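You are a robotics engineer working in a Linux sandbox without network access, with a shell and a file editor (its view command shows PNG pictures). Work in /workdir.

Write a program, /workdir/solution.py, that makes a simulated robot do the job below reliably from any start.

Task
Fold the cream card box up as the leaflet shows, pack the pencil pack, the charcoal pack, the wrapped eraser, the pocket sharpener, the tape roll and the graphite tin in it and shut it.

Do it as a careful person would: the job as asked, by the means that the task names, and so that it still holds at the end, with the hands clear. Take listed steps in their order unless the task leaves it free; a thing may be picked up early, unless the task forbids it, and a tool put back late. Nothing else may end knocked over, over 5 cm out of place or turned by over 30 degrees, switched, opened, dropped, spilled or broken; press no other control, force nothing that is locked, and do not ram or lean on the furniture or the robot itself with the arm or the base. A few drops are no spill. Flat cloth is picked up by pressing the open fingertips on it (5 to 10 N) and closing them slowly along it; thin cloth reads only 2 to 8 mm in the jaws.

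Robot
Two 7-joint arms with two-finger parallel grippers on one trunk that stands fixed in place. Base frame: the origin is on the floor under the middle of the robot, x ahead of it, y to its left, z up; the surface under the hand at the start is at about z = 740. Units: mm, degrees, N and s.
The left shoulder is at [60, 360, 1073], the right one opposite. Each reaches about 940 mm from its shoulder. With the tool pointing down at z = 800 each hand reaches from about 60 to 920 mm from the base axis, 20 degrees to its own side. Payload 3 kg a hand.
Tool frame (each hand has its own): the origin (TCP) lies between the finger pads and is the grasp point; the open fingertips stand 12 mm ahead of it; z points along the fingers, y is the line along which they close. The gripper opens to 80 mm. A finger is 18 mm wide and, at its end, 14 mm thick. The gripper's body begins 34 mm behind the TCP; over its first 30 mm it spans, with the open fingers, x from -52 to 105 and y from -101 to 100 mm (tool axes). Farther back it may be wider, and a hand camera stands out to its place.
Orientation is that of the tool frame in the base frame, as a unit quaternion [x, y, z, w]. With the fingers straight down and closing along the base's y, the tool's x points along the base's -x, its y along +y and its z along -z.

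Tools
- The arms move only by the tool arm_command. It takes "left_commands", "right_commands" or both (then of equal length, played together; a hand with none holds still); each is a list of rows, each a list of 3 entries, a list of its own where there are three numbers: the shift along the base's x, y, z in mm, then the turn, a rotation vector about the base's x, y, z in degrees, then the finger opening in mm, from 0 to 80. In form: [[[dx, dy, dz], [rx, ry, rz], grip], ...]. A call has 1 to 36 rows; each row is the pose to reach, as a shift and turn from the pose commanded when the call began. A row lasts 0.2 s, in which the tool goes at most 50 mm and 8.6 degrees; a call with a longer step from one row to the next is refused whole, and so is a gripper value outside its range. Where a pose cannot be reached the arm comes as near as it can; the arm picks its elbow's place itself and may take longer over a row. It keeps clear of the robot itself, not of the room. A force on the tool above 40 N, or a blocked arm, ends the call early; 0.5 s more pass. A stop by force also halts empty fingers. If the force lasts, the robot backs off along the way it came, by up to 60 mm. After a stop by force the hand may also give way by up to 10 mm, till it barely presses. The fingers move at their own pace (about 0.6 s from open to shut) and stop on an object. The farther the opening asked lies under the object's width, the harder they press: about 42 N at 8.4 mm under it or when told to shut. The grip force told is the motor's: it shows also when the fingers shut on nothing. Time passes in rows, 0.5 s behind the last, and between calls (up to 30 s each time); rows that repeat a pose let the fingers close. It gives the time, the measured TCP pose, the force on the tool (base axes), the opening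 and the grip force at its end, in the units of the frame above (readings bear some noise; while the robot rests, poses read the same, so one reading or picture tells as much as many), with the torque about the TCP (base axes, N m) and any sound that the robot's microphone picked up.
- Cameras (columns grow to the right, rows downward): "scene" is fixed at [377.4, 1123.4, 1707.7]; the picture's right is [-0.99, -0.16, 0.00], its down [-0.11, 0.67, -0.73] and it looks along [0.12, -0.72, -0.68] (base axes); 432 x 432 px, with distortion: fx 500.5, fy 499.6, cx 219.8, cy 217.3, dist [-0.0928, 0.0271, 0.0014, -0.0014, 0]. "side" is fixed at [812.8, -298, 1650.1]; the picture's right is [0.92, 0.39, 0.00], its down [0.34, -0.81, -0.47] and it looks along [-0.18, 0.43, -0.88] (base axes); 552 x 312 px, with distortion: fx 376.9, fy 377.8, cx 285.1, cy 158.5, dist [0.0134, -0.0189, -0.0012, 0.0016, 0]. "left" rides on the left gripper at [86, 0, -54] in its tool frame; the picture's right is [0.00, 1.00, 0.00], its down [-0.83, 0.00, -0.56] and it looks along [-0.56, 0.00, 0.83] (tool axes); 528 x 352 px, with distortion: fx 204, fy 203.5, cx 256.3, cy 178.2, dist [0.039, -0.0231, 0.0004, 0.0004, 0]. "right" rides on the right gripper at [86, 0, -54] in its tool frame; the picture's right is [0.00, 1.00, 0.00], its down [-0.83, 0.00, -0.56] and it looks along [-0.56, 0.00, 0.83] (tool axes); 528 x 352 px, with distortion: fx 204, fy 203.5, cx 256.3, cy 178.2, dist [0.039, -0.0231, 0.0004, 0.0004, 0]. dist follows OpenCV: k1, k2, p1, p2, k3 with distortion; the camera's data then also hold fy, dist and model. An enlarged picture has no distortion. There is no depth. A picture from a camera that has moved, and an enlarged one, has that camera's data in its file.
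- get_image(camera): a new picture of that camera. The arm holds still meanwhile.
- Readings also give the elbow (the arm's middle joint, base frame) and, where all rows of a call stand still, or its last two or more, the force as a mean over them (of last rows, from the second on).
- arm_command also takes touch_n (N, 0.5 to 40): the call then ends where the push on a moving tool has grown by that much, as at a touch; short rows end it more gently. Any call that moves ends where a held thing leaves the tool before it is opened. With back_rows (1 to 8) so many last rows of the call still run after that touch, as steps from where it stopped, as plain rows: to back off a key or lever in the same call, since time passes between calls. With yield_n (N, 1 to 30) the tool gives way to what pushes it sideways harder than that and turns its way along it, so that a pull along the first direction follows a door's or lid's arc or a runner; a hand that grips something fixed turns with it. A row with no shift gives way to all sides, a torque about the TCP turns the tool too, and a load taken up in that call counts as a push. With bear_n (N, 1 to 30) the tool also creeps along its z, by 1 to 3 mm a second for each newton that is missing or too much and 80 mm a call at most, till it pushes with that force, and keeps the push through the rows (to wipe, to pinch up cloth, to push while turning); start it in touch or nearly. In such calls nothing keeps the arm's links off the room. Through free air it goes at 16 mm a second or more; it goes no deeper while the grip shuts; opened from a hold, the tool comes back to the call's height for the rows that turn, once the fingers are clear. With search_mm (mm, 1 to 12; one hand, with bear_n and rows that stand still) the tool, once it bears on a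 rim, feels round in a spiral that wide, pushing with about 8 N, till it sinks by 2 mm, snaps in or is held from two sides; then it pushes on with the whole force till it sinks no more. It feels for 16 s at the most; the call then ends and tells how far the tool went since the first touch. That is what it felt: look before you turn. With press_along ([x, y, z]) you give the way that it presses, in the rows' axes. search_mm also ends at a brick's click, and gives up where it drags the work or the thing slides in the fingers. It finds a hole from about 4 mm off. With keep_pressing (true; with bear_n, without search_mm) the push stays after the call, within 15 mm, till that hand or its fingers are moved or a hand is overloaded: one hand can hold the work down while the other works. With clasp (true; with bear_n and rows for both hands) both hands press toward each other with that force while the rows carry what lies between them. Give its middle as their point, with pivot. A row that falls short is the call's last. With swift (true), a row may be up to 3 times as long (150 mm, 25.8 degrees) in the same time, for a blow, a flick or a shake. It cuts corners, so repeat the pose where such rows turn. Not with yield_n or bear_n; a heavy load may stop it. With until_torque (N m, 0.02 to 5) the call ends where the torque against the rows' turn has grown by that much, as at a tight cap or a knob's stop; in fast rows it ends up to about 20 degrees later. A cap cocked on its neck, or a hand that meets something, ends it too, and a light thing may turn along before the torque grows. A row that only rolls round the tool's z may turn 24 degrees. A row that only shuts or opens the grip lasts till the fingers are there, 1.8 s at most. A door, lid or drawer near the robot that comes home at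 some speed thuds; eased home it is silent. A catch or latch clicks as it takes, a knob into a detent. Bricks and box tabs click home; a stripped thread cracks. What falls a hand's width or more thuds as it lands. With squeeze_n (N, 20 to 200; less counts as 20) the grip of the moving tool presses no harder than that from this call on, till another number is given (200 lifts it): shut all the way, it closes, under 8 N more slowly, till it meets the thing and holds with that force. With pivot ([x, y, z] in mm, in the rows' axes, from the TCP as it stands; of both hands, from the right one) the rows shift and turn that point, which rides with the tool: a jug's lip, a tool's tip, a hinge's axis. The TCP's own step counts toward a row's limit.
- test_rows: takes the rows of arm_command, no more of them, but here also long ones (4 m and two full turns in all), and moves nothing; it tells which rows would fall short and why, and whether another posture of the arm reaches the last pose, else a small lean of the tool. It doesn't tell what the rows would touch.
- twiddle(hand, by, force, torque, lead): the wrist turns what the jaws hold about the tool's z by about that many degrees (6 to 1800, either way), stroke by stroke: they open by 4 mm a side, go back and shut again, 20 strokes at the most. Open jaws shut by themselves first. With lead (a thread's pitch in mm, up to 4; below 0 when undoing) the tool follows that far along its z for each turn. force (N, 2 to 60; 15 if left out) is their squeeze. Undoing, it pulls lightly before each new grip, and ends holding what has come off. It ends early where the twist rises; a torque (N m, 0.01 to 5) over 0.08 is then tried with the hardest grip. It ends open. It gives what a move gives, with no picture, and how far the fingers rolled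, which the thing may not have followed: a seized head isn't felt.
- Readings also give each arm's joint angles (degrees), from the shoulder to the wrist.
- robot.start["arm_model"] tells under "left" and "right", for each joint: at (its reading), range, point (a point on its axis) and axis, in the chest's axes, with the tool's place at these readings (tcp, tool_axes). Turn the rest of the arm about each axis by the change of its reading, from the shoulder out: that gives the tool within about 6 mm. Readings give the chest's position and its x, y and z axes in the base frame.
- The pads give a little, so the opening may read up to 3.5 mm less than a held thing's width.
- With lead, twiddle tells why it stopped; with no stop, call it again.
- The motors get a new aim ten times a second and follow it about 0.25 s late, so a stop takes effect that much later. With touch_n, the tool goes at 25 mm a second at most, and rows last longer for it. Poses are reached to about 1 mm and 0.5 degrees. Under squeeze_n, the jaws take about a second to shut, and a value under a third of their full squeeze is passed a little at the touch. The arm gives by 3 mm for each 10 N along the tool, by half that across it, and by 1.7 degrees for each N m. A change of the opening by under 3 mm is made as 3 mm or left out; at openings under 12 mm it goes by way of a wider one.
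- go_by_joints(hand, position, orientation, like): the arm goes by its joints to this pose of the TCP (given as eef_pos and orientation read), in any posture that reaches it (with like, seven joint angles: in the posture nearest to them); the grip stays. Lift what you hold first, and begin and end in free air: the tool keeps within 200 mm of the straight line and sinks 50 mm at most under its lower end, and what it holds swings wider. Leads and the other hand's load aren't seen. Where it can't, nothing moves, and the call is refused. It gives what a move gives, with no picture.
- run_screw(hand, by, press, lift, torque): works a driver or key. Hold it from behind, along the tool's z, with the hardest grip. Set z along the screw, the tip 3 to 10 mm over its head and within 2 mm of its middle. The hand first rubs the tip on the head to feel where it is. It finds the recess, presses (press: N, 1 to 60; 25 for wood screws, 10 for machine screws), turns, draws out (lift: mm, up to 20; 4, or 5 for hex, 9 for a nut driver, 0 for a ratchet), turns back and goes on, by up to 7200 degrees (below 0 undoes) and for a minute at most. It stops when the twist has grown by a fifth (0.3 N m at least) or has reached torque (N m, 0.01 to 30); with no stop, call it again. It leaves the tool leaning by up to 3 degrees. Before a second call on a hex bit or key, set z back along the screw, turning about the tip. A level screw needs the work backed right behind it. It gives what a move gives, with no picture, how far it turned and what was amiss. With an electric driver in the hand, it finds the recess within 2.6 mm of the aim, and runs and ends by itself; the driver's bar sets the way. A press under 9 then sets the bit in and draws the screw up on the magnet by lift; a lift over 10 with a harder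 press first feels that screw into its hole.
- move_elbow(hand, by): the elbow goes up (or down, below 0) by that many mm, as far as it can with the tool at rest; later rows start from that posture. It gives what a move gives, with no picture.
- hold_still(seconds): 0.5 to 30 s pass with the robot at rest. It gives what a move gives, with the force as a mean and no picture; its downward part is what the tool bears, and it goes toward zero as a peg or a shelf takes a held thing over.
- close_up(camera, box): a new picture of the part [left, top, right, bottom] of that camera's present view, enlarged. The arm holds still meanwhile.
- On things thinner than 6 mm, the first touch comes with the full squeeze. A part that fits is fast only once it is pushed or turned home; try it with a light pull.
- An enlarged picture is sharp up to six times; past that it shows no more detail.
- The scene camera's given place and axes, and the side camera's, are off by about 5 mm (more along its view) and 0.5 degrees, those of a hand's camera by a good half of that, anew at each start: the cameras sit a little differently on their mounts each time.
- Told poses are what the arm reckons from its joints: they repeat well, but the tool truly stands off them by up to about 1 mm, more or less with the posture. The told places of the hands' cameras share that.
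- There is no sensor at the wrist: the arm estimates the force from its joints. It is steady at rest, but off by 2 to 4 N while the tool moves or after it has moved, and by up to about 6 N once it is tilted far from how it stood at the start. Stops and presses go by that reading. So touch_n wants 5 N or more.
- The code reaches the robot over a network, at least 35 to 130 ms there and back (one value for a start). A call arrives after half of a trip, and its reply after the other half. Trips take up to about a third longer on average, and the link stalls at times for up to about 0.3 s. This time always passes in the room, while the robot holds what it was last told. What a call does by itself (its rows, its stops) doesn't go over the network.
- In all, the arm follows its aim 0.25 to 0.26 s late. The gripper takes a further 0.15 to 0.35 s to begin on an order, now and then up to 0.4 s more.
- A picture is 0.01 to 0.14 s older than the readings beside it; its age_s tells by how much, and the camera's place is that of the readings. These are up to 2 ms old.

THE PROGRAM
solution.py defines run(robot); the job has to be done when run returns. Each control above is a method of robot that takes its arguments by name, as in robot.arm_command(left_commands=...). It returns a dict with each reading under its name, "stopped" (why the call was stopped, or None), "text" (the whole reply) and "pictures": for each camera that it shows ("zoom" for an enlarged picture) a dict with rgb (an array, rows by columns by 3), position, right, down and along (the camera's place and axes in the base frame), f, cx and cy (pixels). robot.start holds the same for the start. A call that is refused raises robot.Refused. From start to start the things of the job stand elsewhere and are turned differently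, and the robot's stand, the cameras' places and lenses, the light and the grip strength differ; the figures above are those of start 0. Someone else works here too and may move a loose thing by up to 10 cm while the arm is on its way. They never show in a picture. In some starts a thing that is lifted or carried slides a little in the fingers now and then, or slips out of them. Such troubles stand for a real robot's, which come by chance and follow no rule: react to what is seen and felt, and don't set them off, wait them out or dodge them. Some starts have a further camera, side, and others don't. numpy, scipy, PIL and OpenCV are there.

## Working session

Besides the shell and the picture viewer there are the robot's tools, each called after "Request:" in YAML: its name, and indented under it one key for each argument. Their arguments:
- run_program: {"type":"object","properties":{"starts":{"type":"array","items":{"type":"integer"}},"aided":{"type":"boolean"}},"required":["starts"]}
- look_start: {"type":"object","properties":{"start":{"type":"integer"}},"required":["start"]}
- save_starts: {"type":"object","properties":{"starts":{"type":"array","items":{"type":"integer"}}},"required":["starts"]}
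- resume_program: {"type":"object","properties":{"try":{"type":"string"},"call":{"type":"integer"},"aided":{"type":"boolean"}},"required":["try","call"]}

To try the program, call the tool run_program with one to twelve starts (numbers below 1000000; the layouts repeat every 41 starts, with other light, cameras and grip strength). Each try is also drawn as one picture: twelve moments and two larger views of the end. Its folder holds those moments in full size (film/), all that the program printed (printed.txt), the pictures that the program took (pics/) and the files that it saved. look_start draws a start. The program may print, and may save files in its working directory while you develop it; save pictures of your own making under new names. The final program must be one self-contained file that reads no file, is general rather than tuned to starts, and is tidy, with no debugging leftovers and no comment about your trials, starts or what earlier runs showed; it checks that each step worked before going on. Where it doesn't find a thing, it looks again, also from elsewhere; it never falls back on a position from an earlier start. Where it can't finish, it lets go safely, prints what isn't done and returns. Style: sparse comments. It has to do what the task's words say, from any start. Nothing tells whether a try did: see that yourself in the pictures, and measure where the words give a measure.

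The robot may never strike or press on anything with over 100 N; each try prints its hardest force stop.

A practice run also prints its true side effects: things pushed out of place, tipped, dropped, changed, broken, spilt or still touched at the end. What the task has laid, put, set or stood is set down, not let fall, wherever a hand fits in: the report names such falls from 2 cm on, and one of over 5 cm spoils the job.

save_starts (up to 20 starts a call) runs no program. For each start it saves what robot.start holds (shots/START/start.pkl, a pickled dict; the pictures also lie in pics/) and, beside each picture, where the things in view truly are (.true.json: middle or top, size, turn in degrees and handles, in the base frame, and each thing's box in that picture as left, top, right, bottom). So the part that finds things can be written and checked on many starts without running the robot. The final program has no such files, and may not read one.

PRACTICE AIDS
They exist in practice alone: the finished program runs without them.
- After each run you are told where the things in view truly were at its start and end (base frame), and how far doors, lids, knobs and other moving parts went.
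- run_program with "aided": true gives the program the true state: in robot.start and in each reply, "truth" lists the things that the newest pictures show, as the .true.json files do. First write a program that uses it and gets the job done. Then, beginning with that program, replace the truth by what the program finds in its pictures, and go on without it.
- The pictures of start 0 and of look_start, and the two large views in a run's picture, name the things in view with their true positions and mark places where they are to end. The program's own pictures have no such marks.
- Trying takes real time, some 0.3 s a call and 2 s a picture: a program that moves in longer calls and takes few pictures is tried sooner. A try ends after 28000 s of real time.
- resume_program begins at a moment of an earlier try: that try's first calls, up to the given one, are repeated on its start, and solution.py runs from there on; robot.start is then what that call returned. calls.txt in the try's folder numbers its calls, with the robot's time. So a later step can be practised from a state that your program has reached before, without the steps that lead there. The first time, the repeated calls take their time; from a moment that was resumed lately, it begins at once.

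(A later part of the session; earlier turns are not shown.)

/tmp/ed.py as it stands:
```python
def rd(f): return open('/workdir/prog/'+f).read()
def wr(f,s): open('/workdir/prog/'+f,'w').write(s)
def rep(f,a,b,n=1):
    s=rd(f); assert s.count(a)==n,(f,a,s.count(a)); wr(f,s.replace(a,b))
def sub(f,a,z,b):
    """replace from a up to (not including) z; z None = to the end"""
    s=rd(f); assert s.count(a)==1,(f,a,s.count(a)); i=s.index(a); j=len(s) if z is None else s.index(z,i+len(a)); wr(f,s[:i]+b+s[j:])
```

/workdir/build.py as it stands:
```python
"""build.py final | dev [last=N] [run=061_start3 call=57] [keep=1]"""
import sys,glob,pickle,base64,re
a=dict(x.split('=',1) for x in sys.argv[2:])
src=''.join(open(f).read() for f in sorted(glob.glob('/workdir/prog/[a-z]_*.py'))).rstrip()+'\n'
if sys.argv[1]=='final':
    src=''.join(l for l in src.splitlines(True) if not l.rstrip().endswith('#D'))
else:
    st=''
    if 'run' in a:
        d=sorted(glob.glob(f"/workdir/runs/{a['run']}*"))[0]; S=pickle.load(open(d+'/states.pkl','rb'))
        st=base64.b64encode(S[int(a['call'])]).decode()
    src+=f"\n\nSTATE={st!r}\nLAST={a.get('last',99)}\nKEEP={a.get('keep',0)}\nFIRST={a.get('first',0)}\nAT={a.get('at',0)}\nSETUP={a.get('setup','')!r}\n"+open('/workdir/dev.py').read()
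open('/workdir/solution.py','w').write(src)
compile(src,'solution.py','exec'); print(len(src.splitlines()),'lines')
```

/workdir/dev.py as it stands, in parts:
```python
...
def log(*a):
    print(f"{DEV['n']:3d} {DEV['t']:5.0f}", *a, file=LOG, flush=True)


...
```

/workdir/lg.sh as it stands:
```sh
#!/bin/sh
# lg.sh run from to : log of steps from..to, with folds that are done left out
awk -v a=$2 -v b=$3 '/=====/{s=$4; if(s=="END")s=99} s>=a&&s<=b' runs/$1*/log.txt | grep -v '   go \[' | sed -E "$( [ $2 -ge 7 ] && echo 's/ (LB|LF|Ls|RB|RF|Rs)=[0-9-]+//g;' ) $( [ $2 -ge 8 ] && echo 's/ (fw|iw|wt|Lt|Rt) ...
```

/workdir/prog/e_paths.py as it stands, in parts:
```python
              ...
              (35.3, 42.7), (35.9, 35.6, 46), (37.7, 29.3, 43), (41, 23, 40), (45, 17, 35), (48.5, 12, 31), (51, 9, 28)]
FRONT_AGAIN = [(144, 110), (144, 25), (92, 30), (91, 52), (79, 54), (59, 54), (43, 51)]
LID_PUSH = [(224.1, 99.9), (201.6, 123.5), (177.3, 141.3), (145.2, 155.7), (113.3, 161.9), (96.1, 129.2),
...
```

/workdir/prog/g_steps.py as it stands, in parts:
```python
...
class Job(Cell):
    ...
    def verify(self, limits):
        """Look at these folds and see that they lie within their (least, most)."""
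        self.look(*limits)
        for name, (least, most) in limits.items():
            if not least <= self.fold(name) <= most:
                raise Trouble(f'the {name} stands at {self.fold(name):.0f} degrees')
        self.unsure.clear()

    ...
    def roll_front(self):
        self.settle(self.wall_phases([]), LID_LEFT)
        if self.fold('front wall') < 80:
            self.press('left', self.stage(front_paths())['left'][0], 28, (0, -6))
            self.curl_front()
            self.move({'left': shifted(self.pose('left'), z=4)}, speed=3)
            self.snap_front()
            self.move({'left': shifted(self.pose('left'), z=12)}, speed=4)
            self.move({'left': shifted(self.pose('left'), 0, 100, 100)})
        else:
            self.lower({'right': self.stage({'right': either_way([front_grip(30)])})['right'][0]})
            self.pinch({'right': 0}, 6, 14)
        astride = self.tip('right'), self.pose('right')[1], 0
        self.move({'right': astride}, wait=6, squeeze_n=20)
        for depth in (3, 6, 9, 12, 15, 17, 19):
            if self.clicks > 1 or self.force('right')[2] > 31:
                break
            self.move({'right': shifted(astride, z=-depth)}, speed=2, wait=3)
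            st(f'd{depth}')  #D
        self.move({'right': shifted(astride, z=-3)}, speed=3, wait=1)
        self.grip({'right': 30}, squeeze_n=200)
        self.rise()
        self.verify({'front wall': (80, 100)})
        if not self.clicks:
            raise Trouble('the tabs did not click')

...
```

```bash
cd /workdir; ./lg.sh 065_start19 7 99 170
```

```text
193 348 ===== 7 roll the front wall over (real 424 cpu 1)
193 348 stage 8 [30 23 15 118 -8 37 -116] [-52 2 60 152 -10 22 2]
198 357 look [521.2 200.7 -14.4] [318 552] | box[-0.2 0.2]0.4/0
203 365 press L[-45.5 84 4.1][-0.5 5.5 29.9]79 R[0.9 -141.8 132.3][-0.5 0.3 0]80 box[-0.2 0.2]0.4/0
204 365 look [521 199.5 -14.5] [99.7 177] | box[-0.3 1.4]0.5/0
208 372 pre L[-45.6 83.7 3.9][-0.2 5 29.2]79 R[0.6 -135.2 2][-1.1 -13.1 8.1]80 box[-0.2 0.2]0.4/0
210 381 lifted L[-45.6 83.7 3.9][-0.7 4.9 29.6]79 R[0.1 -83.6 82.9][1.2 -3.3 0.8]80 box[-0.2 0.2]0.4/0 fw=45 iw=11 wt=22
212 384 look [521.1 199.9 -14.5] fw=24 [90.7 159] [6 20] | box[-0.3 1]0.5/0 fw=20 wt=8
216 395 raised L[-45.5 83.3 3.8][-0.2 3.9 29.3]79 R[30.5 -109.1 87][1.1 -3.6 0.1]50 box[-0.2 0.2]0.4/0 fw=84 iw=8 wt=18
217 404 >> arm_command stopped in row 34 (right hand): the held thing left the tool; the commanded pose is now the measured one
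218 404 rolled L[-45.5 82.4 4.4][-1.1 1.3 32.3]80 R[30.4 -64.5 12.3][0.3 -1.8 6.7]28 box[0 -0.8]0.4/0 fw=90 iw=54 wt=98
220 408 z9 L[-45.4 82.6 4.6][0.5 -0.8 24]80 R[30.3 -69.9 11.6][1.2 2.7 4.1]17 box[0 -0.8]0.4/0 fw=89 iw=89 wt=78
221 410 z12 L[-45.5 82.9 4.7][0.4 -0.5 24.1]80 R[30.2 -73.5 12.6][1.2 -2.3 0.9]9 box[-0.2 0.2]0.4/0 fw=90 iw=109 wt=72
225 416 d3 L[-47 183.4 110.1][-0.8 -1.5 1.4]80 R[29.7 -71.2 12.5][-1.2 -3.7 5.6]9 box[-0.7 2.1]0.4/0 fw=90 iw=108 wt=72
226 418 d6 L[-47.1 183.3 110.2][-0.8 -1.6 1.4]80 R[29.7 -71 12.5][-2.6 -6.2 11.5]9 box[-0.7 2.1]0.4/0 fw=90 iw=108 wt=72
227 419 d9 L[-47.2 183.3 110.3][-0.8 -1.6 1.4]80 R[30.2 -70.2 11.9][-3.8 -7.8 16.6]9 box[-0 3.4]0.4/0 fw=90 iw=105 wt=76
228 421 >> arm_command heard: click, click
228 421 d12 L[-47.3 183.3 110.3][-0.8 -1.6 1.4]80 R[30.2 -70 11.4][-4.2 -7.8 20.8]9 box[-0 3.4]0.4/0 fw=90 iw=100 wt=80
233 426 look [521.7 203.7 -14.6] fw=85 iw=100 wt=80 [253.5 483] [28.6 41] | box[0.2 0.3]0.6/0 fw=90 iw=99 wt=80
233 426 ===== END [521.7 203.7 -14.6] fw=85 iw=100 wt=80 | box[0.2 0.3]0.6/0 fw=90 iw=99 wt=80 (real 540)
```

```bash
cd /workdir; cat > /tmp/e2.py <<'EOF'
exec(open('/tmp/ed.py').read())
D,E,F,G='d_arm.py','e_paths.py','f_job.py','g_steps.py'
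rep(G,"self.verify({'front wall': (84, 96)})","self.verify({'front wall': (80, 100)})")
rep(E,"(91, 50), (79, 52), (59, 52), (43, 50)]","(91, 52), (79, 54), (59, 54), (43, 51)]")
EOF
python3 /tmp/e2.py; cat > tr.sh <<'EOF'
#!/bin/sh
# tr.sh 066 : troubles of each start of a run
for d in runs/$1_start*; do echo "--- ${d#runs/}"; awk '/=====/{step=$4} /TROUBLE|passed its limit|blocked|shove|not taken|GAVE|Traceback|thud|left the tool/{ if ($0 !~ /left the tool/ || (step>7 && step<14)) print step": "$0}' $d/log.txt | sed -E 's/ +/ /g' | grep -v "TROUBLE a move was stopped" | cut -c1-${2:-130}; done
EOF
chmod +x tr.sh; python3 build.py dev keep=1
```

```text
1910 lines
```

Request:
run_program:
  starts: [42,44,45,47,48,50,52,54,55,56]
  aided: true

```text
start 42: the program ran to its end; ended at 722 s after 386 calls; force stops 0; side effects: none; picture: runs/066_start42/film.png
truly, at the start (base frame, mm): cream card box middle [604.0, 263.0, 741.0], turned 32.0 degrees; pencil pack middle [508.0, -234.0, 753.0], turned 124.0 degrees; cream card box inside top [603.0, 264.0, 743.0], turned 32.0 degrees; charcoal pack middle [565.0, -207.0, 753.0], turned 124.0 degrees; wrapped eraser middle [636.0, -204.0, 753.0], turned 124.0 degrees; pocket sharpener middle [582.0, -125.0, 755.0], turned 124.0 degrees; tape roll middle [689.0, -168.0, 754.0], turned 124.0 degrees; graphite tin middle [635.0, -89.0, 754.0], turned 124.0 degrees; cream card box left side middle [498.0, 197.0, 741.0], turned to 0.0 degrees (shut 90.0, open 0.0); cream card box left front ear middle [552.0, 110.0, 741.0], turned to -0.0 degrees (shut 90.0, open 0.0); cream card box front wall middle [657.0, 178.0, 741.0], turned to -0.0 degrees (shut 90.0, open 0.0); cream card box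 left back ear middle [446.0, 282.0, 741.0], turned to 0.0 degrees (shut 90.0, open 0.0); cream card box wall top middle [672.0, 155.0, 741.0], turned to -0.0 degrees (shut 90.0, open 0.0); goods tray middle [586.0, -180.0, 746.0], turned 124.0 degrees; cream card box inner wall middle [685.0, 133.0, 741.0], turned to -0.0 degrees (shut 90.0, open 0.0); cream card box back wall middle [551.0, 348.0, 741.0], turned to -0.0 degrees (shut 90.0, open 0.0)
truly, at the end (base frame, mm): cream card box middle [525.0, 208.0, 741.0], turned -14.0 degrees; pencil pack middle [537.0, 248.0, 751.0], turned 167.0 degrees; cream card box inside top [526.0, 210.0, 743.0], turned -14.0 degrees; charcoal pack middle [536.0, 249.0, 768.0], turned 166.0 degrees; wrapped eraser middle [479.0, 177.0, 751.0], turned 167.0 degrees; pocket sharpener middle [555.0, 165.0, 753.0], turned 167.0 degrees; tape roll middle [489.0, 219.0, 752.0], turned 167.0 degrees; graphite tin middle [562.0, 205.0, 752.0], turned 166.0 degrees; cream card box lid flap middle [578.0, 426.0, 888.0], turned to 1.5 degrees (shut 90.0, open 0.0); cream card box left lid wing middle [453.0, 396.0, 822.0], turned to 0.1 degrees (shut 90.0, open 0.0); cream card box wall top middle [508.0, 137.0, 789.0], turned to 80.0 degrees (shut 90.0, open 0.0); cream card box inner wall middle [509.0, 140.0, 767.0], turned to 99.0 degrees (shut 90.0, open 0.0); cream card box front wall middle [507.0, 133.0, 765.0], turned to 89.5 degrees (shut 90.0, open 0.0); cream card box left front ear middle [437.0, 154.0, 766.0], turned to 89.6 degrees (shut 90.0, open 0.0); cream card box right front ear middle [579.0, 120.0, 765.0], turned to 89.6 degrees (shut 90.0, open 0.0); cream card box left side middle [426.0, 232.0, 765.0], turned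 to 88.8 degrees (shut 90.0, open 0.0)
truly, parts that move: cream card box left side turns from 90 (shut) to 0 (open) degrees: 0 at the start, 0 to 157 on the way, 88.8 at the end; cream card box left front ear turns from 90 (shut) to 0 (open) degrees: -0 at the start, -62 to 150.8 on the way, 89.6 at the end; cream card box front wall turns from 90 (shut) to 0 (open) degrees: -0 at the start, -0.4 to 90.4 on the way, 89.5 at the end; cream card box left back ear turns from 90 (shut) to 0 (open) degrees: 0 at the start, -66.5 to 152.3 on the way, 86.8 at the end; cream card box wall top turns from 90 (shut) to 0 (open) degrees: -0 at the start, -0 to 97.6 on the way, 80 at the end; cream card box inner wall turns from 90 (shut) to 0 (open) degrees: -0 at the start, -0 to 109.2 on the way, 99 at the end; cream card box back wall turns from 90 (shut) to 0 (open) degrees: -0 at the start, -2.9 to 32.2 on the way, 32.2 at the end; cream card box right side turns from 90 (shut) to 0 (open) degrees: 0 at the start, 0 to 157.7 on the way, 89.8 at the end
not done: fold the flap the arms have no room

start 44: the program ran to its end; ended at 909 s after 495 calls; force stops 0; side effects: none; picture: runs/066_start44/film.png
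truly, at the start (base frame, mm): cream card box middle [580.0, 240.0, 741.0], turned -54.0 degrees; pencil pack middle [576.0, -240.0, 753.0], turned 161.0 degrees; cream card box inside top [581.0, 241.0, 743.0], turned -54.0 degrees; charcoal pack middle [606.0, -185.0, 753.0], turned 161.0 degrees; wrapped eraser middle [661.0, -140.0, 753.0], turned 161.0 degrees; pocket sharpener middle [571.0, -108.0, 755.0], turned 161.0 degrees; tape roll middle [682.0, -79.0, 754.0], turned 161.0 degrees; graphite tin middle [592.0, -48.0, 754.0], turned 161.0 degrees; goods tray middle [607.0, -150.0, 746.0], turned 161.0 degrees; cream card box right side middle [654.0, 140.0, 741.0], turned to 0.0 degrees (shut 90.0, open 0.0); cream card box front wall middle [499.0, 181.0, 741.0], turned to -0.0 degrees (shut 90.0, open 0.0); cream card box right front ear middle [572.0, 79.0, 741.0], turned to -0.0 degrees (shut 90.0, open 0.0); cream card box wall top middle [478.0, 165.0, 741.0], turned to -0.0 degrees (shut 90.0, open 0.0); cream card box inner wall middle [456.0, 149.0, 741.0], turned to -0.0 degrees (shut 90.0, open 0.0); cream card box back wall middle [661.0, 300.0, 741.0], turned to -0.0 degrees (shut 90.0, open 0.0); cream card box right back ear middle [734.0, 199.0, 741.0], turned to 0.0 degrees (shut 90.0, open 0.0)
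truly, at the end (base frame, mm): cream card box middle [514.0, 200.0, 741.0], turned -15.0 degrees; pencil pack middle [522.0, 237.0, 751.0], turned 166.0 degrees; cream card box inside top [515.0, 202.0, 743.0], turned -15.0 degrees; charcoal pack middle [521.0, 236.0, 768.0], turned 166.0 degrees; wrapped eraser middle [467.0, 161.0, 751.0], turned 166.0 degrees; pocket sharpener middle [542.0, 152.0, 753.0], turned 162.0 degrees; tape roll middle [478.0, 203.0, 752.0], turned 168.0 degrees; graphite tin middle [550.0, 185.0, 752.0], turned 163.0 degrees; cream card box wall top middle [496.0, 129.0, 789.0], turned to 80.3 degrees (shut 90.0, open 0.0); cream card box front wall middle [495.0, 126.0, 765.0], turned to 89.5 degrees (shut 90.0, open 0.0); cream card box inner wall middle [497.0, 133.0, 767.0], turned to 98.7 degrees (shut 90.0, open 0.0); cream card box lid flap middle [498.0, 137.0, 765.0], turned to 87.2 degrees (shut 90.0, open 0.0); cream card box right front ear middle [566.0, 111.0, 765.0], turned to 89.6 degrees (shut 90.0, open 0.0); cream card box left front ear middle [426.0, 147.0, 765.0], turned to 89.6 degrees (shut 90.0, open 0.0); cream card box back wall middle [534.0, 275.0, 765.0], turned to 89.1 degrees (shut 90.0, open 0.0); cream card box right back ear middle [606.0, 252.0, 765.0], turned to 89.5 degrees (shut 90.0, open 0.0)
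truly, parts that move: cream card box right side turns from 90 (shut) to 0 (open) degrees: 0 at the start, 0 to 157.3 on the way, 89.6 at the end; cream card box front wall turns from 90 (shut) to 0 (open) degrees: -0 at the start, -0.7 to 90.5 on the way, 89.5 at the end; cream card box right front ear turns from 90 (shut) to 0 (open) degrees: -0 at the start, -62.3 to 151.3 on the way, 89.6 at the end; cream card box wall top turns from 90 (shut) to 0 (open) degrees: -0 at the start, -0 to 97.8 on the way, 80.3 at the end; cream card box inner wall turns from 90 (shut) to 0 (open) degrees: -0 at the start, -0 to 109.5 on the way, 98.7 at the end; cream card box back wall turns from 90 (shut) to 0 (open) degrees: -0 at the start, -2.7 to 90.6 on the way, 89.1 at the end; cream card box right back ear turns from 90 (shut) to 0 (open) degrees: 0 at the start, -66.1 to 147.5 on the way, 89.5 at the end; cream card box left side turns from 90 (shut) to 0 (open) degrees: 0 at the start, 0 to 157.3 on the way, 89.2 at the end

start 45: the program ran to its end; ended at 957 s after 510 calls; force stops 0; side effects: none; picture: runs/066_start45/film.png
truly, at the start (base frame, mm): cream card box middle [466.0, 94.0, 741.0], turned -84.0 degrees; pencil pack middle [573.0, -294.0, 753.0], turned -104.0 degrees; cream card box inside top [468.0, 94.0, 743.0], turned -84.0 degrees; charcoal pack middle [515.0, -270.0, 753.0], turned -104.0 degrees; wrapped eraser middle [464.0, -219.0, 753.0], turned -104.0 degrees; pocket sharpener middle [442.0, -312.0, 755.0], turned -104.0 degrees; tape roll middle [402.0, -204.0, 754.0], turned -104.0 degrees; graphite tin middle [379.0, -297.0, 754.0], turned -104.0 degrees; cream card box right side middle [480.0, -31.0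, 741.0], turned to 0.0 degrees (shut 90.0, open 0.0); cream card box back wall middle [566.0, 105.0, 741.0], turned to -0.0 degrees (shut 90.0, open 0.0); cream card box right back ear middle [579.0, -20.0, 741.0], turned to 0.0 degrees (shut 90.0, open 0.0); cream card box front wall middle [366.0, 82.0, 741.0], turned to -0.0 degrees (shut 90.0, open 0.0); cream card box right front ear middle [378.0, -42.0, 741.0], turned to -0.0 degrees (shut 90.0, open 0.0); goods tray middle [480.0, -272.0, 746.0], turned -104.0 degrees; cream card box wall top middle [340.0, 79.0, 741.0], turned to -0.0 degrees (shut 90.0, open 0.0); cream card box inner wall middle [313.0, 76.0, 741.0], turned to -0.0 degrees (shut 90.0, open 0.0)
truly, at the end (base frame, mm): cream card box middle [512.0, 197.0, 741.0], turned -15.0 degrees; cream card box inside top [513.0, 198.0, 743.0], turned -15.0 degrees; charcoal pack middle [523.0, 233.0, 768.0], turned -16.0 degrees; wrapped eraser middle [466.0, 166.0, 751.0], turned -15.0 degrees; pocket sharpener middle [535.0, 147.0, 753.0], turned -18.0 degrees; tape roll middle [474.0, 204.0, 752.0], turned -9.0 degrees; graphite tin middle [545.0, 181.0, 752.0], turned 162.0 degrees; cream card box wall top middle [493.0, 126.0, 789.0], turned to 79.7 degrees (shut 90.0, open 0.0); cream card box front wall middle [492.0, 123.0, 765.0], turned to 89.5 degrees (shut 90.0, open 0.0); cream card box inner wall middle [494.0, 130.0, 767.0], turned to 99.3 degrees (shut 90.0, open 0.0); cream card box lid flap middle [495.0, 134.0, 764.0], turned to 85.2 degrees (shut 90.0, open 0.0); cream card box right front ear middle [563.0, 107.0, 765.0], turned to 89.6 degrees (shut 90.0, open 0.0); cream card box left front ear middle [423.0, 145.0, 765.0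], turned to 89.6 degrees (shut 90.0, open 0.0); cream card box back wall middle [533.0, 272.0, 765.0], turned to 87.4 degrees (shut 90.0, open 0.0); cream card box right back ear middle [604.0, 248.0, 765.0], turned to 89.4 degrees (shut 90.0, open 0.0); cream card box left back ear middle [459.0, 287.0, 765.0], turned to 89.4 degrees (shut 90.0, open 0.0)
truly, parts that move: cream card box right side turns from 90 (shut) to 0 (open) degrees: 0 at the start, 0 to 157.2 on the way, 89.5 at the end; cream card box back wall turns from 90 (shut) to 0 (open) degrees: -0 at the start, -1.3 to 90.6 on the way, 87.4 at the end; cream card box right back ear turns from 90 (shut) to 0 (open) degrees: 0 at the start, -66.1 to 147.1 on the way, 89.4 at the end; cream card box front wall turns from 90 (shut) to 0 (open) degrees: -0 at the start, -1.8 to 90.5 on the way, 89.5 at the end; cream card box right front ear turns from 90 (shut) to 0 (open) degrees: -0 at the start, -63 to 151.2 on the way, 89.6 at the end; cream card box wall top turns from 90 (shut) to 0 (open) degrees: -0 at the start, -0 to 97.5 on the way, 79.7 at the end; cream card box inner wall turns from 90 (shut) to 0 (open) degrees: -0 at the start, -0 to 109.2 on the way, 99.3 at the end; cream card box left back ear turns from 90 (shut) to 0 (open) degrees: 0 at the start, -65.9 to 151 on the way, 89.4 at the end

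start 47: the program ran to its end; ended at 902 s after 443 calls; force stops 0; side effects: none; picture: runs/066_start47/film.png
truly, at the start (base frame, mm): cream card box middle [527.0, 214.0, 741.0], turned -111.0 degrees; pencil pack middle [613.0, -140.0, 753.0], turned 54.0 degrees; cream card box inside top [528.0, 214.0, 743.0], turned -111.0 degrees; charcoal pack middle [658.0, -185.0, 753.0], turned 54.0 degrees; wrapped eraser middle [685.0, -251.0, 753.0], turned 54.0 degrees; pocket sharpener middle [741.0, -173.0, 755.0], turned 54.0 degrees; tape roll middle [737.0, -289.0, 754.0], turned 54.0 degrees; graphite tin middle [793.0, -211.0, 754.0], turned 54.0 degrees; goods tray middle [690.0, -196.0, 746.0], turned 54.0 degrees; cream card box back wall middle [620.0, 178.0, 741.0], turned to -0.0 degrees (shut 90.0, open 0.0); cream card box lid middle [709.0, 143.0, 741.0], turned to 0.0 degrees (shut 90.0, open 0.0); cream card box right back ear middle [574.0, 62.0, 741.0], turned to 0.0 degrees (shut 90.0, open 0.0); cream card box right lid wing middle [669.0, 35.0, 741.0], turned to 0.0 degrees (shut 90.0, open 0.0); cream card box left back ear middle [665.0, 294.0, 741.0], turned to 0.0 degrees (shut 90.0, open 0.0); cream card box left lid wing middle [753.0, 249.0, 741.0], turned to 0.0 degrees (shut 90.0, open 0.0); cream card box lid flap middle [793.0, 110.0, 741.0], turned to 0.0 degrees (shut 90.0, open 0.0)
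truly, at the end (base frame, mm): cream card box middle [521.0, 212.0, 741.0], turned -14.0 degrees; pencil pack middle [532.0, 252.0, 751.0], turned -15.0 degrees; cream card box inside top [522.0, 214.0, 743.0], turned -14.0 degrees; charcoal pack middle [528.0, 254.0, 768.0], turned -14.0 degrees; wrapped eraser middle [472.0, 181.0, 751.0], turned -14.0 degrees; pocket sharpener middle [547.0, 166.0, 753.0], turned -15.0 degrees; tape roll middle [483.0, 223.0, 752.0], turned -15.0 degrees; graphite tin middle [557.0, 204.0, 752.0], turned -14.0 degrees; cream card box lid flap middle [589.0, 474.0, 813.0], turned to 1.3 degrees (shut 90.0, open 0.0); cream card box wall top middle [503.0, 141.0, 789.0], turned to 79.4 degrees (shut 90.0, open 0.0); cream card box inner wall middle [504.0, 145.0, 767.0], turned to 99.5 degrees (shut 90.0, open 0.0); cream card box front wall middle [502.0, 138.0, 765.0], turned to 89.5 degrees (shut 90.0, open 0.0); cream card box left front ear middle [433.0, 159.0, 766.0], turned to 89.6 degrees (shut 90.0, open 0.0); cream card box right front ear middle [573.0, 123.0, 765.0], turned to 89.6 degrees (shut 90.0, open 0.0); cream card box right side middle [620.0, 187.0, 765.0], turned to 90.0 degrees (shut 90.0, open 0.0); cream card box left side middle [423.0, 237.0, 765.0], turned to 88.8 degrees (shut 90.0, open 0.0)
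truly, parts that move: cream card box back wall turns from 90 (shut) to 0 (open) degrees: -0 at the start, -0.8 to 3.1 on the way, 3 at the end; cream card box lid turns from 90 (shut) to 0 (open) degrees: 0 at the start, 0 to 22.1 on the way, 22.1 at the end; cream card box right back ear turns from 90 (shut) to 0 (open) degrees: 0 at the start, -64 to 147.4 on the way, 83.7 at the end; cream card box right lid wing turns from 90 (shut) to 0 (open) degrees: 0 at the start, 0 to 0.1 on the way, 0.1 at the end; cream card box left back ear turns from 90 (shut) to 0 (open) degrees: 0 at the start, -66.2 to 151.9 on the way, 78.9 at the end; cream card box left lid wing turns from 90 (shut) to 0 (open) degrees: 0 at the start, 0 to 0.3 on the way, 0.3 at the end; cream card box lid flap turns from 90 (shut) to 0 (open) degrees: 0 at the start, 0 to 1.3 on the way, 1.3 at the end; cream card box left side turns from 90 (shut) to 0 (open) degrees: 0 at the start, 0 to 156.9 on the way, 88.8 at the end
not done: raise the lid the back wall stands at 5 degrees

start 48: the program ran to its end; ended at 904 s after 478 calls; force stops 0; side effects: none; picture: runs/066_start48/film.png
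truly, at the start (base frame, mm): cream card box middle [572.0, 200.0, 741.0], turned -91.0 degrees; pencil pack middle [677.0, -267.0, 753.0], turned -86.0 degrees; cream card box inside top [574.0, 200.0, 743.0], turned -91.0 degrees; charcoal pack middle [614.0, -261.0, 753.0], turned -86.0 degrees; wrapped eraser middle [551.0, -227.0, 753.0], turned -86.0 degrees; pocket sharpener middle [557.0, -323.0, 755.0], turned -86.0 degrees; tape roll middle [487.0, -231.0, 754.0], turned -86.0 degrees; graphite tin middle [493.0, -327.0, 754.0], turned -86.0 degrees; cream card box right front ear middle [466.0, 78.0, 741.0], turned to -0.0 degrees (shut 90.0, open 0.0); cream card box right side middle [569.0, 75.0, 741.0], turned to 0.0 degrees (shut 90.0, open 0.0); cream card box front wall middle [472.0, 203.0, 741.0], turned to -0.0 degrees (shut 90.0, open 0.0); cream card box wall top middle [445.0, 203.0, 741.0], turned to -0.0 degrees (shut 90.0, open 0.0); cream card box inner wall middle [418.0, 204.0, 741.0], turned to -0.0 degrees (shut 90.0, open 0.0); goods tray middle [582.0, -273.0, 746.0], turned -86.0 degrees; cream card box right back ear middle [668.0, 73.0, 741.0], turned to 0.0 degrees (shut 90.0, open 0.0); cream card box back wall middle [672.0, 198.0, 741.0], turned to -0.0 degrees (shut 90.0, open 0.0)
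truly, at the end (base frame, mm): cream card box middle [512.0, 193.0, 741.0], turned 1.0 degrees; pencil pack middle [511.0, 228.0, 751.0], turned 1.0 degrees; cream card box inside top [511.0, 194.0, 743.0], turned 1.0 degrees; charcoal pack middle [512.0, 229.0, 768.0], turned 2.0 degrees; wrapped eraser middle [475.0, 146.0, 751.0], turned 2.0 degrees; pocket sharpener middle [548.0, 154.0, 753.0], turned 0.0 degrees; tape roll middle [471.0, 186.0, 752.0], turned 2.0 degrees; graphite tin middle [548.0, 190.0, 752.0], turned -1.0 degrees; cream card box wall top middle [513.0, 119.0, 789.0], turned to 80.3 degrees (shut 90.0, open 0.0); cream card box front wall middle [513.0, 116.0, 765.0], turned to 89.5 degrees (shut 90.0, open 0.0); cream card box inner wall middle [513.0, 123.0, 767.0], turned to 98.7 degrees (shut 90.0, open 0.0); cream card box lid flap middle [513.0, 128.0, 763.0], turned to 84.8 degrees (shut 90.0, open 0.0); cream card box right front ear middle [585.0, 120.0, 765.0], turned to 89.6 degrees (shut 90.0, open 0.0); cream card box left front ear middle [440.0, 118.0, 765.0], turned to 89.6 degrees (shut 90.0, open 0.0); cream card box back wall middle [510.0, 270.0, 765.0], turned to 87.5 degrees (shut 90.0, open 0.0); cream card box right back ear middle [586.0, 267.0, 765.0], turned to 89.4 degrees (shut 90.0, open 0.0)
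truly, parts that move: cream card box right front ear turns from 90 (shut) to 0 (open) degrees: -0 at the start, -60.8 to 151.5 on the way, 89.6 at the end; cream card box right side turns from 90 (shut) to 0 (open) degrees: 0 at the start, 0 to 156.7 on the way, 89.6 at the end; cream card box front wall turns from 90 (shut) to 0 (open) degrees: -0 at the start, -0.5 to 90.5 on the way, 89.5 at the end; cream card box wall top turns from 90 (shut) to 0 (open) degrees: -0 at the start, -0 to 97.5 on the way, 80.3 at the end; cream card box inner wall turns from 90 (shut) to 0 (open) degrees: -0 at the start, -0 to 108.8 on the way, 98.7 at the end; cream card box right back ear turns from 90 (shut) to 0 (open) degrees: 0 at the start, -64.8 to 147.7 on the way, 89.4 at the end; cream card box back wall turns from 90 (shut) to 0 (open) degrees: -0 at the start, -3.5 to 90.6 on the way, 87.5 at the end; cream card box left side turns from 90 (shut) to 0 (open) degrees: 0 at the start, 0 to 157.1 on the way, 90 at the end

start 50: the program ran to its end; ended at 1096 s after 594 calls; force stops 0; side effects: none; picture: runs/066_start50/film.png
truly, at the start (base frame, mm): cream card box middle [472.0, 158.0, 741.0], turned -81.0 degrees; pencil pack middle [580.0, -311.0, 753.0], turned -178.0 degrees; cream card box inside top [473.0, 158.0, 743.0], turned -81.0 degrees; charcoal pack middle [588.0, -249.0, 753.0], turned -178.0 degrees; wrapped eraser middle [625.0, -187.0, 753.0], turned -178.0 degrees; pocket sharpener middle [529.0, -189.0, 755.0], turned -178.0 degrees; tape roll middle [623.0, -123.0, 754.0], turned -178.0 degrees; graphite tin middle [527.0, -125.0, 754.0], turned -178.0 degrees; cream card box lid middle [665.0, 188.0, 741.0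], turned to 0.0 degrees (shut 90.0, open 0.0); cream card box back wall middle [571.0, 173.0, 741.0], turned to -0.0 degrees (shut 90.0, open 0.0); cream card box lid flap middle [754.0, 202.0, 741.0], turned to 0.0 degrees (shut 90.0, open 0.0); cream card box right lid wing middle [685.0, 75.0, 741.0], turned to 0.0 degrees (shut 90.0, open 0.0); cream card box left lid wing middle [650.0, 302.0, 741.0], turned to 0.0 degrees (shut 90.0, open 0.0); cream card box right back ear middle [589.0, 50.0, 741.0], turned to 0.0 degrees (shut 90.0, open 0.0); cream card box left back ear middle [551.0, 297.0, 741.0], turned to 0.0 degrees (shut 90.0, open 0.0); goods tray middle [578.0, -216.0, 746.0], turned -178.0 degrees
truly, at the end (base frame, mm): cream card box middle [513.0, 196.0, 741.0], turned -13.0 degrees; pencil pack middle [524.0, 230.0, 751.0], turned 166.0 degrees; cream card box inside top [513.0, 198.0, 743.0], turned -13.0 degrees; charcoal pack middle [524.0, 230.0, 768.0], turned 166.0 degrees; wrapped eraser middle [465.0, 156.0, 751.0], turned 170.0 degrees; pocket sharpener middle [541.0, 145.0, 753.0], turned 165.0 degrees; tape roll middle [476.0, 197.0, 752.0], turned 168.0 degrees; graphite tin middle [548.0, 180.0, 752.0], turned 165.0 degrees; cream card box wall top middle [495.0, 125.0, 789.0], turned to 80.1 degrees (shut 90.0, open 0.0); cream card box front wall middle [495.0, 121.0, 765.0], turned to 89.5 degrees (shut 90.0, open 0.0); cream card box inner wall middle [496.0, 128.0, 767.0], turned to 98.9 degrees (shut 90.0, open 0.0); cream card box lid flap middle [497.0, 132.0, 767.0], turned to 87.6 degrees (shut 90.0, open 0.0); cream card box right front ear middle [566.0, 108.0, 765.0], turned to 89.6 degrees (shut 90.0, open 0.0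); cream card box left front ear middle [425.0, 142.0, 765.0], turned to 89.6 degrees (shut 90.0, open 0.0); cream card box back wall middle [531.0, 271.0, 765.0], turned to 88.5 degrees (shut 90.0, open 0.0); cream card box right back ear middle [603.0, 250.0, 765.0], turned to 89.5 degrees (shut 90.0, open 0.0)
truly, parts that move: cream card box lid turns from 90 (shut) to 0 (open) degrees: 0 at the start, -0.9 to 92.2 on the way, 92.2 at the end; cream card box back wall turns from 90 (shut) to 0 (open) degrees: -0 at the start, -2.6 to 90.6 on the way, 88.5 at the end; cream card box lid flap turns from 90 (shut) to 0 (open) degrees: 0 at the start, 0 to 117.5 on the way, 87.6 at the end; cream card box right lid wing turns from 90 (shut) to 0 (open) degrees: 0 at the start, 0 to 156.4 on the way, 90.2 at the end; cream card box left lid wing turns from 90 (shut) to 0 (open) degrees: 0 at the start, 0 to 156.9 on the way, 89.3 at the end; cream card box right back ear turns from 90 (shut) to 0 (open) degrees: 0 at the start, -66.4 to 147.5 on the way, 89.5 at the end; cream card box left back ear turns from 90 (shut) to 0 (open) degrees: 0 at the start, -65.6 to 151.7 on the way, 89.4 at the end; cream card box left side turns from 90 (shut) to 0 (open) degrees: 0 at the start, 0 to 157.2 on the way, 88.8 at the end

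start 52: the program ran to its end; ended at 1032 s after 555 calls; force stops 0; side effects: none; picture: runs/066_start52/film.png
truly, at the start (base frame, mm): cream card box middle [648.0, 203.0, 741.0], turned -13.0 degrees; pencil pack middle [670.0, -257.0, 753.0], turned -155.0 degrees; cream card box inside top [648.0, 204.0, 743.0], turned -13.0 degrees; charcoal pack middle [652.0, -197.0, 753.0], turned -155.0 degrees; wrapped eraser middle [660.0, -126.0, 753.0], turned -155.0 degrees; pocket sharpener middle [574.0, -167.0, 755.0], turned -155.0 degrees; tape roll middle [633.0, -68.0, 754.0], turned -155.0 degrees; graphite tin middle [546.0, -109.0, 754.0], turned -155.0 degrees; cream card box left front ear middle [503.0, 131.0, 741.0], turned to -0.0 degrees (shut 90.0, open 0.0); cream card box left side middle [526.0, 231.0, 741.0], turned to 0.0 degrees (shut 90.0, open 0.0); cream card box front wall middle [625.0, 105.0, 741.0], turned to -0.0 degrees (shut 90.0, open 0.0); cream card box wall top middle [619.0, 79.0, 741.0], turned to -0.0 degrees (shut 90.0, open 0.0); cream card box inner wall middle [613.0, 53.0, 741.0], turned to -0.0 degrees (shut 90.0, open 0.0); cream card box left back ear middle [549.0, 328.0, 741.0], turned to 0.0 degrees (shut 90.0, open 0.0); cream card box back wall middle [671.0, 300.0, 741.0], turned to -0.0 degrees (shut 90.0, open 0.0); cream card box right front ear middle [746.0, 74.0, 741.0], turned to -0.0 degrees (shut 90.0, open 0.0)
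truly, at the end (base frame, mm): cream card box middle [519.0, 193.0, 741.0], turned -15.0 degrees; pencil pack middle [530.0, 232.0, 751.0], turned 166.0 degrees; cream card box inside top [519.0, 195.0, 743.0], turned -15.0 degrees; charcoal pack middle [533.0, 230.0, 768.0], turned 166.0 degrees; wrapped eraser middle [468.0, 156.0, 751.0], turned 162.0 degrees; pocket sharpener middle [542.0, 143.0, 753.0], turned 163.0 degrees; graphite tin middle [550.0, 178.0, 752.0], turned 164.0 degrees; cream card box wall top middle [499.0, 122.0, 789.0], turned to 80.9 degrees (shut 90.0, open 0.0); cream card box front wall middle [498.0, 119.0, 765.0], turned to 89.5 degrees (shut 90.0, open 0.0); cream card box inner wall middle [500.0, 126.0, 767.0], turned to 98.2 degrees (shut 90.0, open 0.0); cream card box lid flap middle [501.0, 130.0, 766.0], turned to 87.2 degrees (shut 90.0, open 0.0); cream card box left front ear middle [429.0, 142.0, 765.0], turned to 89.6 degrees (shut 90.0, open 0.0); cream card box right front ear middle [569.0, 104.0, 765.0], turned to 89.6 degrees (shut 90.0, open 0.0); cream card box back wall middle [539.0, 268.0, 765.0], turned to 88.7 degrees (shut 90.0, open 0.0); cream card box left back ear middle [465.0, 284.0, 765.0], turned to 89.5 degrees (shut 90.0, open 0.0); cream card box right back ear middle [610.0, 245.0, 765.0], turned to 89.5 degrees (shut 90.0, open 0.0)
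truly, parts that move: cream card box left front ear turns from 90 (shut) to 0 (open) degrees: -0 at the start, -63.1 to 150.9 on the way, 89.6 at the end; cream card box left side turns from 90 (shut) to 0 (open) degrees: 0 at the start, 0 to 157.2 on the way, 89 at the end; cream card box front wall turns from 90 (shut) to 0 (open) degrees: -0 at the start, -0.7 to 90.5 on the way, 89.5 at the end; cream card box wall top turns from 90 (shut) to 0 (open) degrees: -0 at the start, -0 to 97.5 on the way, 80.9 at the end; cream card box inner wall turns from 90 (shut) to 0 (open) degrees: -0 at the start, -0 to 108.2 on the way, 98.2 at the end; cream card box left back ear turns from 90 (shut) to 0 (open) degrees: 0 at the start, -65.4 to 151.5 on the way, 89.5 at the end; cream card box back wall turns from 90 (shut) to 0 (open) degrees: -0 at the start, -2.4 to 90.6 on the way, 88.7 at the end; cream card box right front ear turns from 90 (shut) to 0 (open) degrees: -0 at the start, -61.8 to 151.7 on the way, 89.6 at the end

start 54: the program ran to its end; ended at 947 s after 530 calls; force stops 1, the hardest at 40 N; side effects: none; picture: runs/066_start54/film.png
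truly, at the start (base frame, mm): cream card box middle [551.0, 152.0, 741.0], turned -81.0 degrees; pencil pack middle [640.0, -302.0, 753.0], turned 167.0 degrees; cream card box inside top [553.0, 152.0, 743.0], turned -81.0 degrees; charcoal pack middle [664.0, -244.0, 753.0], turned 167.0 degrees; wrapped eraser middle [716.0, -193.0, 753.0], turned 167.0 degrees; pocket sharpener middle [622.0, -171.0, 755.0], turned 167.0 degrees; tape roll middle [730.0, -131.0, 754.0], turned 167.0 degrees; graphite tin middle [637.0, -109.0, 754.0], turned 167.0 degrees; cream card box front wall middle [452.0, 137.0, 741.0], turned to -0.0 degrees (shut 90.0, open 0.0); cream card box wall top middle [426.0, 133.0, 741.0], turned to -0.0 degrees (shut 90.0, open 0.0); cream card box left side middle [533.0, 276.0, 741.0], turned to 0.0 degrees (shut 90.0, open 0.0); cream card box inner wall middle [400.0, 129.0, 741.0], turned to -0.0 degrees (shut 90.0, open 0.0); cream card box left front ear middle [432.0, 260.0, 741.0], turned to -0.0 degrees (shut 90.0, open 0.0); cream card box back wall middle [651.0, 167.0, 741.0], turned to -0.0 degrees (shut 90.0, open 0.0); cream card box right side middle [570.0, 28.0, 741.0], turned to 0.0 degrees (shut 90.0, open 0.0); cream card box right front ear middle [469.0, 13.0, 741.0], turned to -0.0 degrees (shut 90.0, open 0.0)
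truly, at the end (base frame, mm): cream card box middle [520.0, 196.0, 741.0], turned -16.0 degrees; pencil pack middle [527.0, 232.0, 751.0], turned 167.0 degrees; cream card box inside top [521.0, 198.0, 743.0], turned -16.0 degrees; charcoal pack middle [561.0, 221.0, 768.0], turned 166.0 degrees; wrapped eraser middle [474.0, 159.0, 751.0], turned 173.0 degrees; pocket sharpener middle [545.0, 144.0, 753.0], turned 164.0 degrees; tape roll middle [483.0, 195.0, 752.0], turned 169.0 degrees; graphite tin middle [556.0, 179.0, 752.0], turned 165.0 degrees; cream card box wall top middle [500.0, 125.0, 789.0], turned to 79.9 degrees (shut 90.0, open 0.0); cream card box front wall middle [500.0, 122.0, 765.0], turned to 89.5 degrees (shut 90.0, open 0.0); cream card box inner wall middle [502.0, 129.0, 767.0], turned to 99.1 degrees (shut 90.0, open 0.0); cream card box lid flap middle [503.0, 133.0, 765.0], turned to 86.1 degrees (shut 90.0, open 0.0); cream card box right front ear middle [570.0, 106.0, 765.0], turned to 89.6 degrees (shut 90.0, open 0.0); cream card box left front ear middle [431.0, 145.0, 765.0], turned to 89.6 degrees (shut 90.0, open 0.0); cream card box back wall middle [541.0, 271.0, 765.0], turned to 87.9 degrees (shut 90.0, open 0.0); cream card box right back ear middle [612.0, 247.0, 765.0], turned to 89.4 degrees (shut 90.0, open 0.0)
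truly, parts that move: cream card box front wall turns from 90 (shut) to 0 (open) degrees: -0 at the start, -2.3 to 90.5 on the way, 89.5 at the end; cream card box wall top turns from 90 (shut) to 0 (open) degrees: -0 at the start, -0 to 97.7 on the way, 79.9 at the end; cream card box left side turns from 90 (shut) to 0 (open) degrees: 0 at the start, 0 to 156.8 on the way, 90 at the end; cream card box inner wall turns from 90 (shut) to 0 (open) degrees: -0 at the start, -0 to 109.6 on the way, 99.1 at the end; cream card box left front ear turns from 90 (shut) to 0 (open) degrees: -0 at the start, -62.1 to 151.7 on the way, 89.6 at the end; cream card box back wall turns from 90 (shut) to 0 (open) degrees: -0 at the start, -1 to 90.6 on the way, 87.9 at the end; cream card box right side turns from 90 (shut) to 0 (open) degrees: 0 at the start, 0 to 157.2 on the way, 89.3 at the end; cream card box right front ear turns from 90 (shut) to 0 (open) degrees: -0 at the start, -63.4 to 151.3 on the way, 89.6 at the end

start 55: the program ran to its end; ended at 912 s after 498 calls; force stops 0; side effects: none; picture: runs/066_start55/film.png
truly, at the start (base frame, mm): cream card box middle [429.0, 121.0, 741.0], turned 18.0 degrees; pencil pack middle [518.0, -185.0, 753.0], turned 103.0 degrees; cream card box inside top [429.0, 123.0, 743.0], turned 18.0 degrees; charcoal pack middle [580.0, -180.0, 753.0], turned 103.0 degrees; wrapped eraser middle [648.0, -204.0, 753.0], turned 103.0 degrees; pocket sharpener middle [626.0, -110.0, 755.0], turned 103.0 degrees; tape roll middle [711.0, -189.0, 754.0], turned 103.0 degrees; graphite tin middle [689.0, -95.0, 754.0], turned 103.0 degrees; goods tray middle [610.0, -163.0, 746.0], turned 103.0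 degrees; cream card box right front ear middle [580.0, 62.0, 741.0], turned to -0.0 degrees (shut 90.0, open 0.0); cream card box right side middle [548.0, 160.0, 741.0], turned to 0.0 degrees (shut 90.0, open 0.0); cream card box inner wall middle [477.0, -25.0, 741.0], turned to -0.0 degrees (shut 90.0, open 0.0); cream card box front wall middle [460.0, 26.0, 741.0], turned to -0.0 degrees (shut 90.0, open 0.0); cream card box wall top middle [469.0, 0.0, 741.0], turned to -0.0 degrees (shut 90.0, open 0.0); cream card box right back ear middle [517.0, 254.0, 741.0], turned to 0.0 degrees (shut 90.0, open 0.0); cream card box left front ear middle [342.0, -15.0, 741.0], turned to -0.0 degrees (shut 90.0, open 0.0)
truly, at the end (base frame, mm): cream card box middle [516.0, 192.0, 741.0], turned -15.0 degrees; pencil pack middle [524.0, 228.0, 751.0], turned 164.0 degrees; cream card box inside top [516.0, 193.0, 743.0], turned -15.0 degrees; charcoal pack middle [522.0, 228.0, 768.0], turned 164.0 degrees; wrapped eraser middle [465.0, 158.0, 751.0], turned 165.0 degrees; pocket sharpener middle [538.0, 140.0, 753.0], turned 162.0 degrees; tape roll middle [474.0, 198.0, 752.0], turned 165.0 degrees; graphite tin middle [548.0, 180.0, 752.0], turned 162.0 degrees; cream card box wall top middle [497.0, 121.0, 789.0], turned to 80.4 degrees (shut 90.0, open 0.0); cream card box front wall middle [496.0, 117.0, 765.0], turned to 89.5 degrees (shut 90.0, open 0.0); cream card box inner wall middle [498.0, 124.0, 767.0], turned to 98.6 degrees (shut 90.0, open 0.0); cream card box lid flap middle [499.0, 129.0, 764.0], turned to 85.2 degrees (shut 90.0, open 0.0); cream card box right front ear middle [567.0, 102.0, 765.0], turned to 89.6 degrees (shut 90.0, open 0.0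); cream card box left front ear middle [427.0, 139.0, 765.0], turned to 89.6 degrees (shut 90.0, open 0.0); cream card box back wall middle [535.0, 267.0, 765.0], turned to 87.4 degrees (shut 90.0, open 0.0); cream card box right back ear middle [607.0, 244.0, 765.0], turned to 89.4 degrees (shut 90.0, open 0.0)
truly, parts that move: cream card box right front ear turns from 90 (shut) to 0 (open) degrees: -0 at the start, -62.1 to 151 on the way, 89.6 at the end; cream card box right side turns from 90 (shut) to 0 (open) degrees: 0 at the start, 0 to 156.9 on the way, 89.5 at the end; cream card box inner wall turns from 90 (shut) to 0 (open) degrees: -0 at the start, -0 to 109.3 on the way, 98.6 at the end; cream card box front wall turns from 90 (shut) to 0 (open) degrees: -0 at the start, -1.3 to 90.5 on the way, 89.5 at the end; cream card box wall top turns from 90 (shut) to 0 (open) degrees: -0 at the start, -0 to 97.5 on the way, 80.4 at the end; cream card box right back ear turns from 90 (shut) to 0 (open) degrees: 0 at the start, -65.7 to 147.1 on the way, 89.4 at the end; cream card box left front ear turns from 90 (shut) to 0 (open) degrees: -0 at the start, -61.7 to 151.9 on the way, 89.6 at the end; cream card box right lid wing turns from 90 (shut) to 0 (open) degrees: 0 at the start, 0 to 157.7 on the way, 91.4 at the end

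start 56: the program ran to its end; ended at 976 s after 515 calls; force stops 0; side effects: none; picture: runs/066_start56/film.png
truly, at the start (base frame, mm): cream card box middle [536.0, 203.0, 741.0], turned -27.0 degrees; pencil pack middle [509.0, -246.0, 753.0], turned 161.0 degrees; cream card box inside top [536.0, 205.0, 743.0], turned -27.0 degrees; charcoal pack middle [539.0, -191.0, 753.0], turned 161.0 degrees; wrapped eraser middle [594.0, -145.0, 753.0], turned 161.0 degrees; pocket sharpener middle [504.0, -114.0, 755.0], turned 161.0 degrees; tape roll middle [615.0, -85.0, 754.0], turned 161.0 degrees; graphite tin middle [524.0, -54.0, 754.0], turned 161.0 degrees; goods tray middle [540.0, -156.0, 746.0], turned 161.0 degrees; cream card box front wall middle [490.0, 114.0, 741.0], turned to -0.0 degrees (shut 90.0, open 0.0); cream card box left side middle [424.0, 260.0, 741.0], turned to 0.0 degrees (shut 90.0, open 0.0); cream card box wall top middle [478.0, 90.0, 741.0], turned to -0.0 degrees (shut 90.0, open 0.0); cream card box left front ear middle [378.0, 169.0, 741.0], turned to -0.0 degrees (shut 90.0, open 0.0); cream card box inner wall middle [466.0, 66.0, 741.0], turned to -0.0 degrees (shut 90.0, open 0.0); cream card box back wall middle [581.0, 293.0, 741.0], turned to -0.0 degrees (shut 90.0, open 0.0); cream card box left back ear middle [470.0, 349.0, 741.0], turned to 0.0 degrees (shut 90.0, open 0.0)
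truly, at the end (base frame, mm): cream card box middle [514.0, 198.0, 741.0], turned -13.0 degrees; pencil pack middle [520.0, 233.0, 751.0], turned 168.0 degrees; cream card box inside top [515.0, 200.0, 743.0], turned -13.0 degrees; charcoal pack middle [521.0, 232.0, 768.0], turned 169.0 degrees; pocket sharpener middle [545.0, 148.0, 753.0], turned 167.0 degrees; tape roll middle [484.0, 195.0, 752.0], turned 176.0 degrees; graphite tin middle [551.0, 183.0, 752.0], turned 167.0 degrees; cream card box wall top middle [498.0, 126.0, 789.0], turned to 79.4 degrees (shut 90.0, open 0.0); cream card box front wall middle [497.0, 123.0, 765.0], turned to 89.5 degrees (shut 90.0, open 0.0); cream card box inner wall middle [499.0, 130.0, 767.0], turned to 99.6 degrees (shut 90.0, open 0.0); cream card box lid flap middle [500.0, 135.0, 766.0], turned to 85.8 degrees (shut 90.0, open 0.0); cream card box right front ear middle [569.0, 110.0, 765.0], turned to 89.6 degrees (shut 90.0, open 0.0); cream card box left front ear middle [427.0, 143.0, 765.0], turned to 89.6 degrees (shut 90.0, open 0.0); cream card box back wall middle [532.0, 274.0, 765.0], turned to 87.4 degrees (shut 90.0, open 0.0); cream card box right back ear middle [604.0, 253.0, 765.0], turned to 89.4 degrees (shut 90.0, open 0.0); cream card box left back ear middle [457.0, 287.0, 765.0], turned to 89.4 degrees (shut 90.0, open 0.0)
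truly, parts that move: cream card box front wall turns from 90 (shut) to 0 (open) degrees: -0 at the start, -1.1 to 90.5 on the way, 89.5 at the end; cream card box left side turns from 90 (shut) to 0 (open) degrees: 0 at the start, 0 to 157 on the way, 89.6 at the end; cream card box wall top turns from 90 (shut) to 0 (open) degrees: -0 at the start, -0 to 97.5 on the way, 79.4 at the end; cream card box left front ear turns from 90 (shut) to 0 (open) degrees: -0 at the start, -62.9 to 151.9 on the way, 89.6 at the end; cream card box inner wall turns from 90 (shut) to 0 (open) degrees: -0 at the start, -0 to 108.9 on the way, 99.6 at the end; cream card box back wall turns from 90 (shut) to 0 (open) degrees: -0 at the start, -2.9 to 90.6 on the way, 87.4 at the end; cream card box left back ear turns from 90 (shut) to 0 (open) degrees: 0 at the start, -65.8 to 151.7 on the way, 89.4 at the end; cream card box lid turns from 90 (shut) to 0 (open) degrees: 0 at the start, -2.1 to 93.5 on the way, 93.5 at the end
```

```bash
cd /workdir; ./tr.sh 066
```

```text
--- 066_start42
3: 128 241 !! TROUBLE the left back ear stands at 1 degrees
15: 360 651 !! TROUBLE the arms have no room
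15: 370 681 !! TROUBLE the arms have no room
15: 378 702 !! TROUBLE the arms have no room
15: 386 722 !! TROUBLE the arms have no room
15: 386 722 GAVE UP the arms have no room
--- 066_start44
16: 399 714 !! TROUBLE the left wing stands at 44 degrees
--- 066_start45
3: 100 197 !! TROUBLE the left back ear stands at 1 degrees
15: 381 692 !! TROUBLE the flap stands at 115 degrees
--- 066_start47
3: 112 221 !! TROUBLE the left back ear stands at 5 degrees
5: 163 313 !! TROUBLE the left front ear stands at 119 degrees
6: 192 366 !! TROUBLE the right front ear stands at 114 degrees
14: 365 690 !! TROUBLE the back wall stands at 4 degrees
14: 391 764 !! TROUBLE the back wall stands at 4 degrees
14: 417 834 !! TROUBLE the back wall stands at 4 degrees
14: 443 902 !! TROUBLE the back wall stands at 5 degrees
14: 443 902 GAVE UP the back wall stands at 5 degrees
--- 066_start48
--- 066_start50
7: 225 406 !! TROUBLE the inner wall did not go home
7: 283 532 !! TROUBLE the pad slipped off the edge
--- 066_start52
1: 14 22 shove [-130. 0. 0.] [521. 232. -13.2] 6.9
3: 146 275 !! TROUBLE the left back ear stands at 1 degrees
6: 216 398 !! TROUBLE the right front ear stands at 122 degrees
6: 239 441 !! TROUBLE the fingers missed the card
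18: 502 916 !! TROUBLE the right wing stands at 48 degrees
--- 066_start54
7: 206 380 >> arm_command stopped in row 7 (left hand): the force on the tool passed its limit at 40 N (the readings are from afte
9: 269 475 not taken
9: 278 485 not taken
18: 477 837 !! TROUBLE the right wing stands at 50 degrees
--- 066_start55
18: 445 796 !! TROUBLE the right wing stands at 49 degrees
--- 066_start56
1: 14 22 shove [-50. 0. 0.] [490.4 225.1 -27. ] 7.1
16: 417 773 !! TROUBLE the left wing stands at 48 degrees
```

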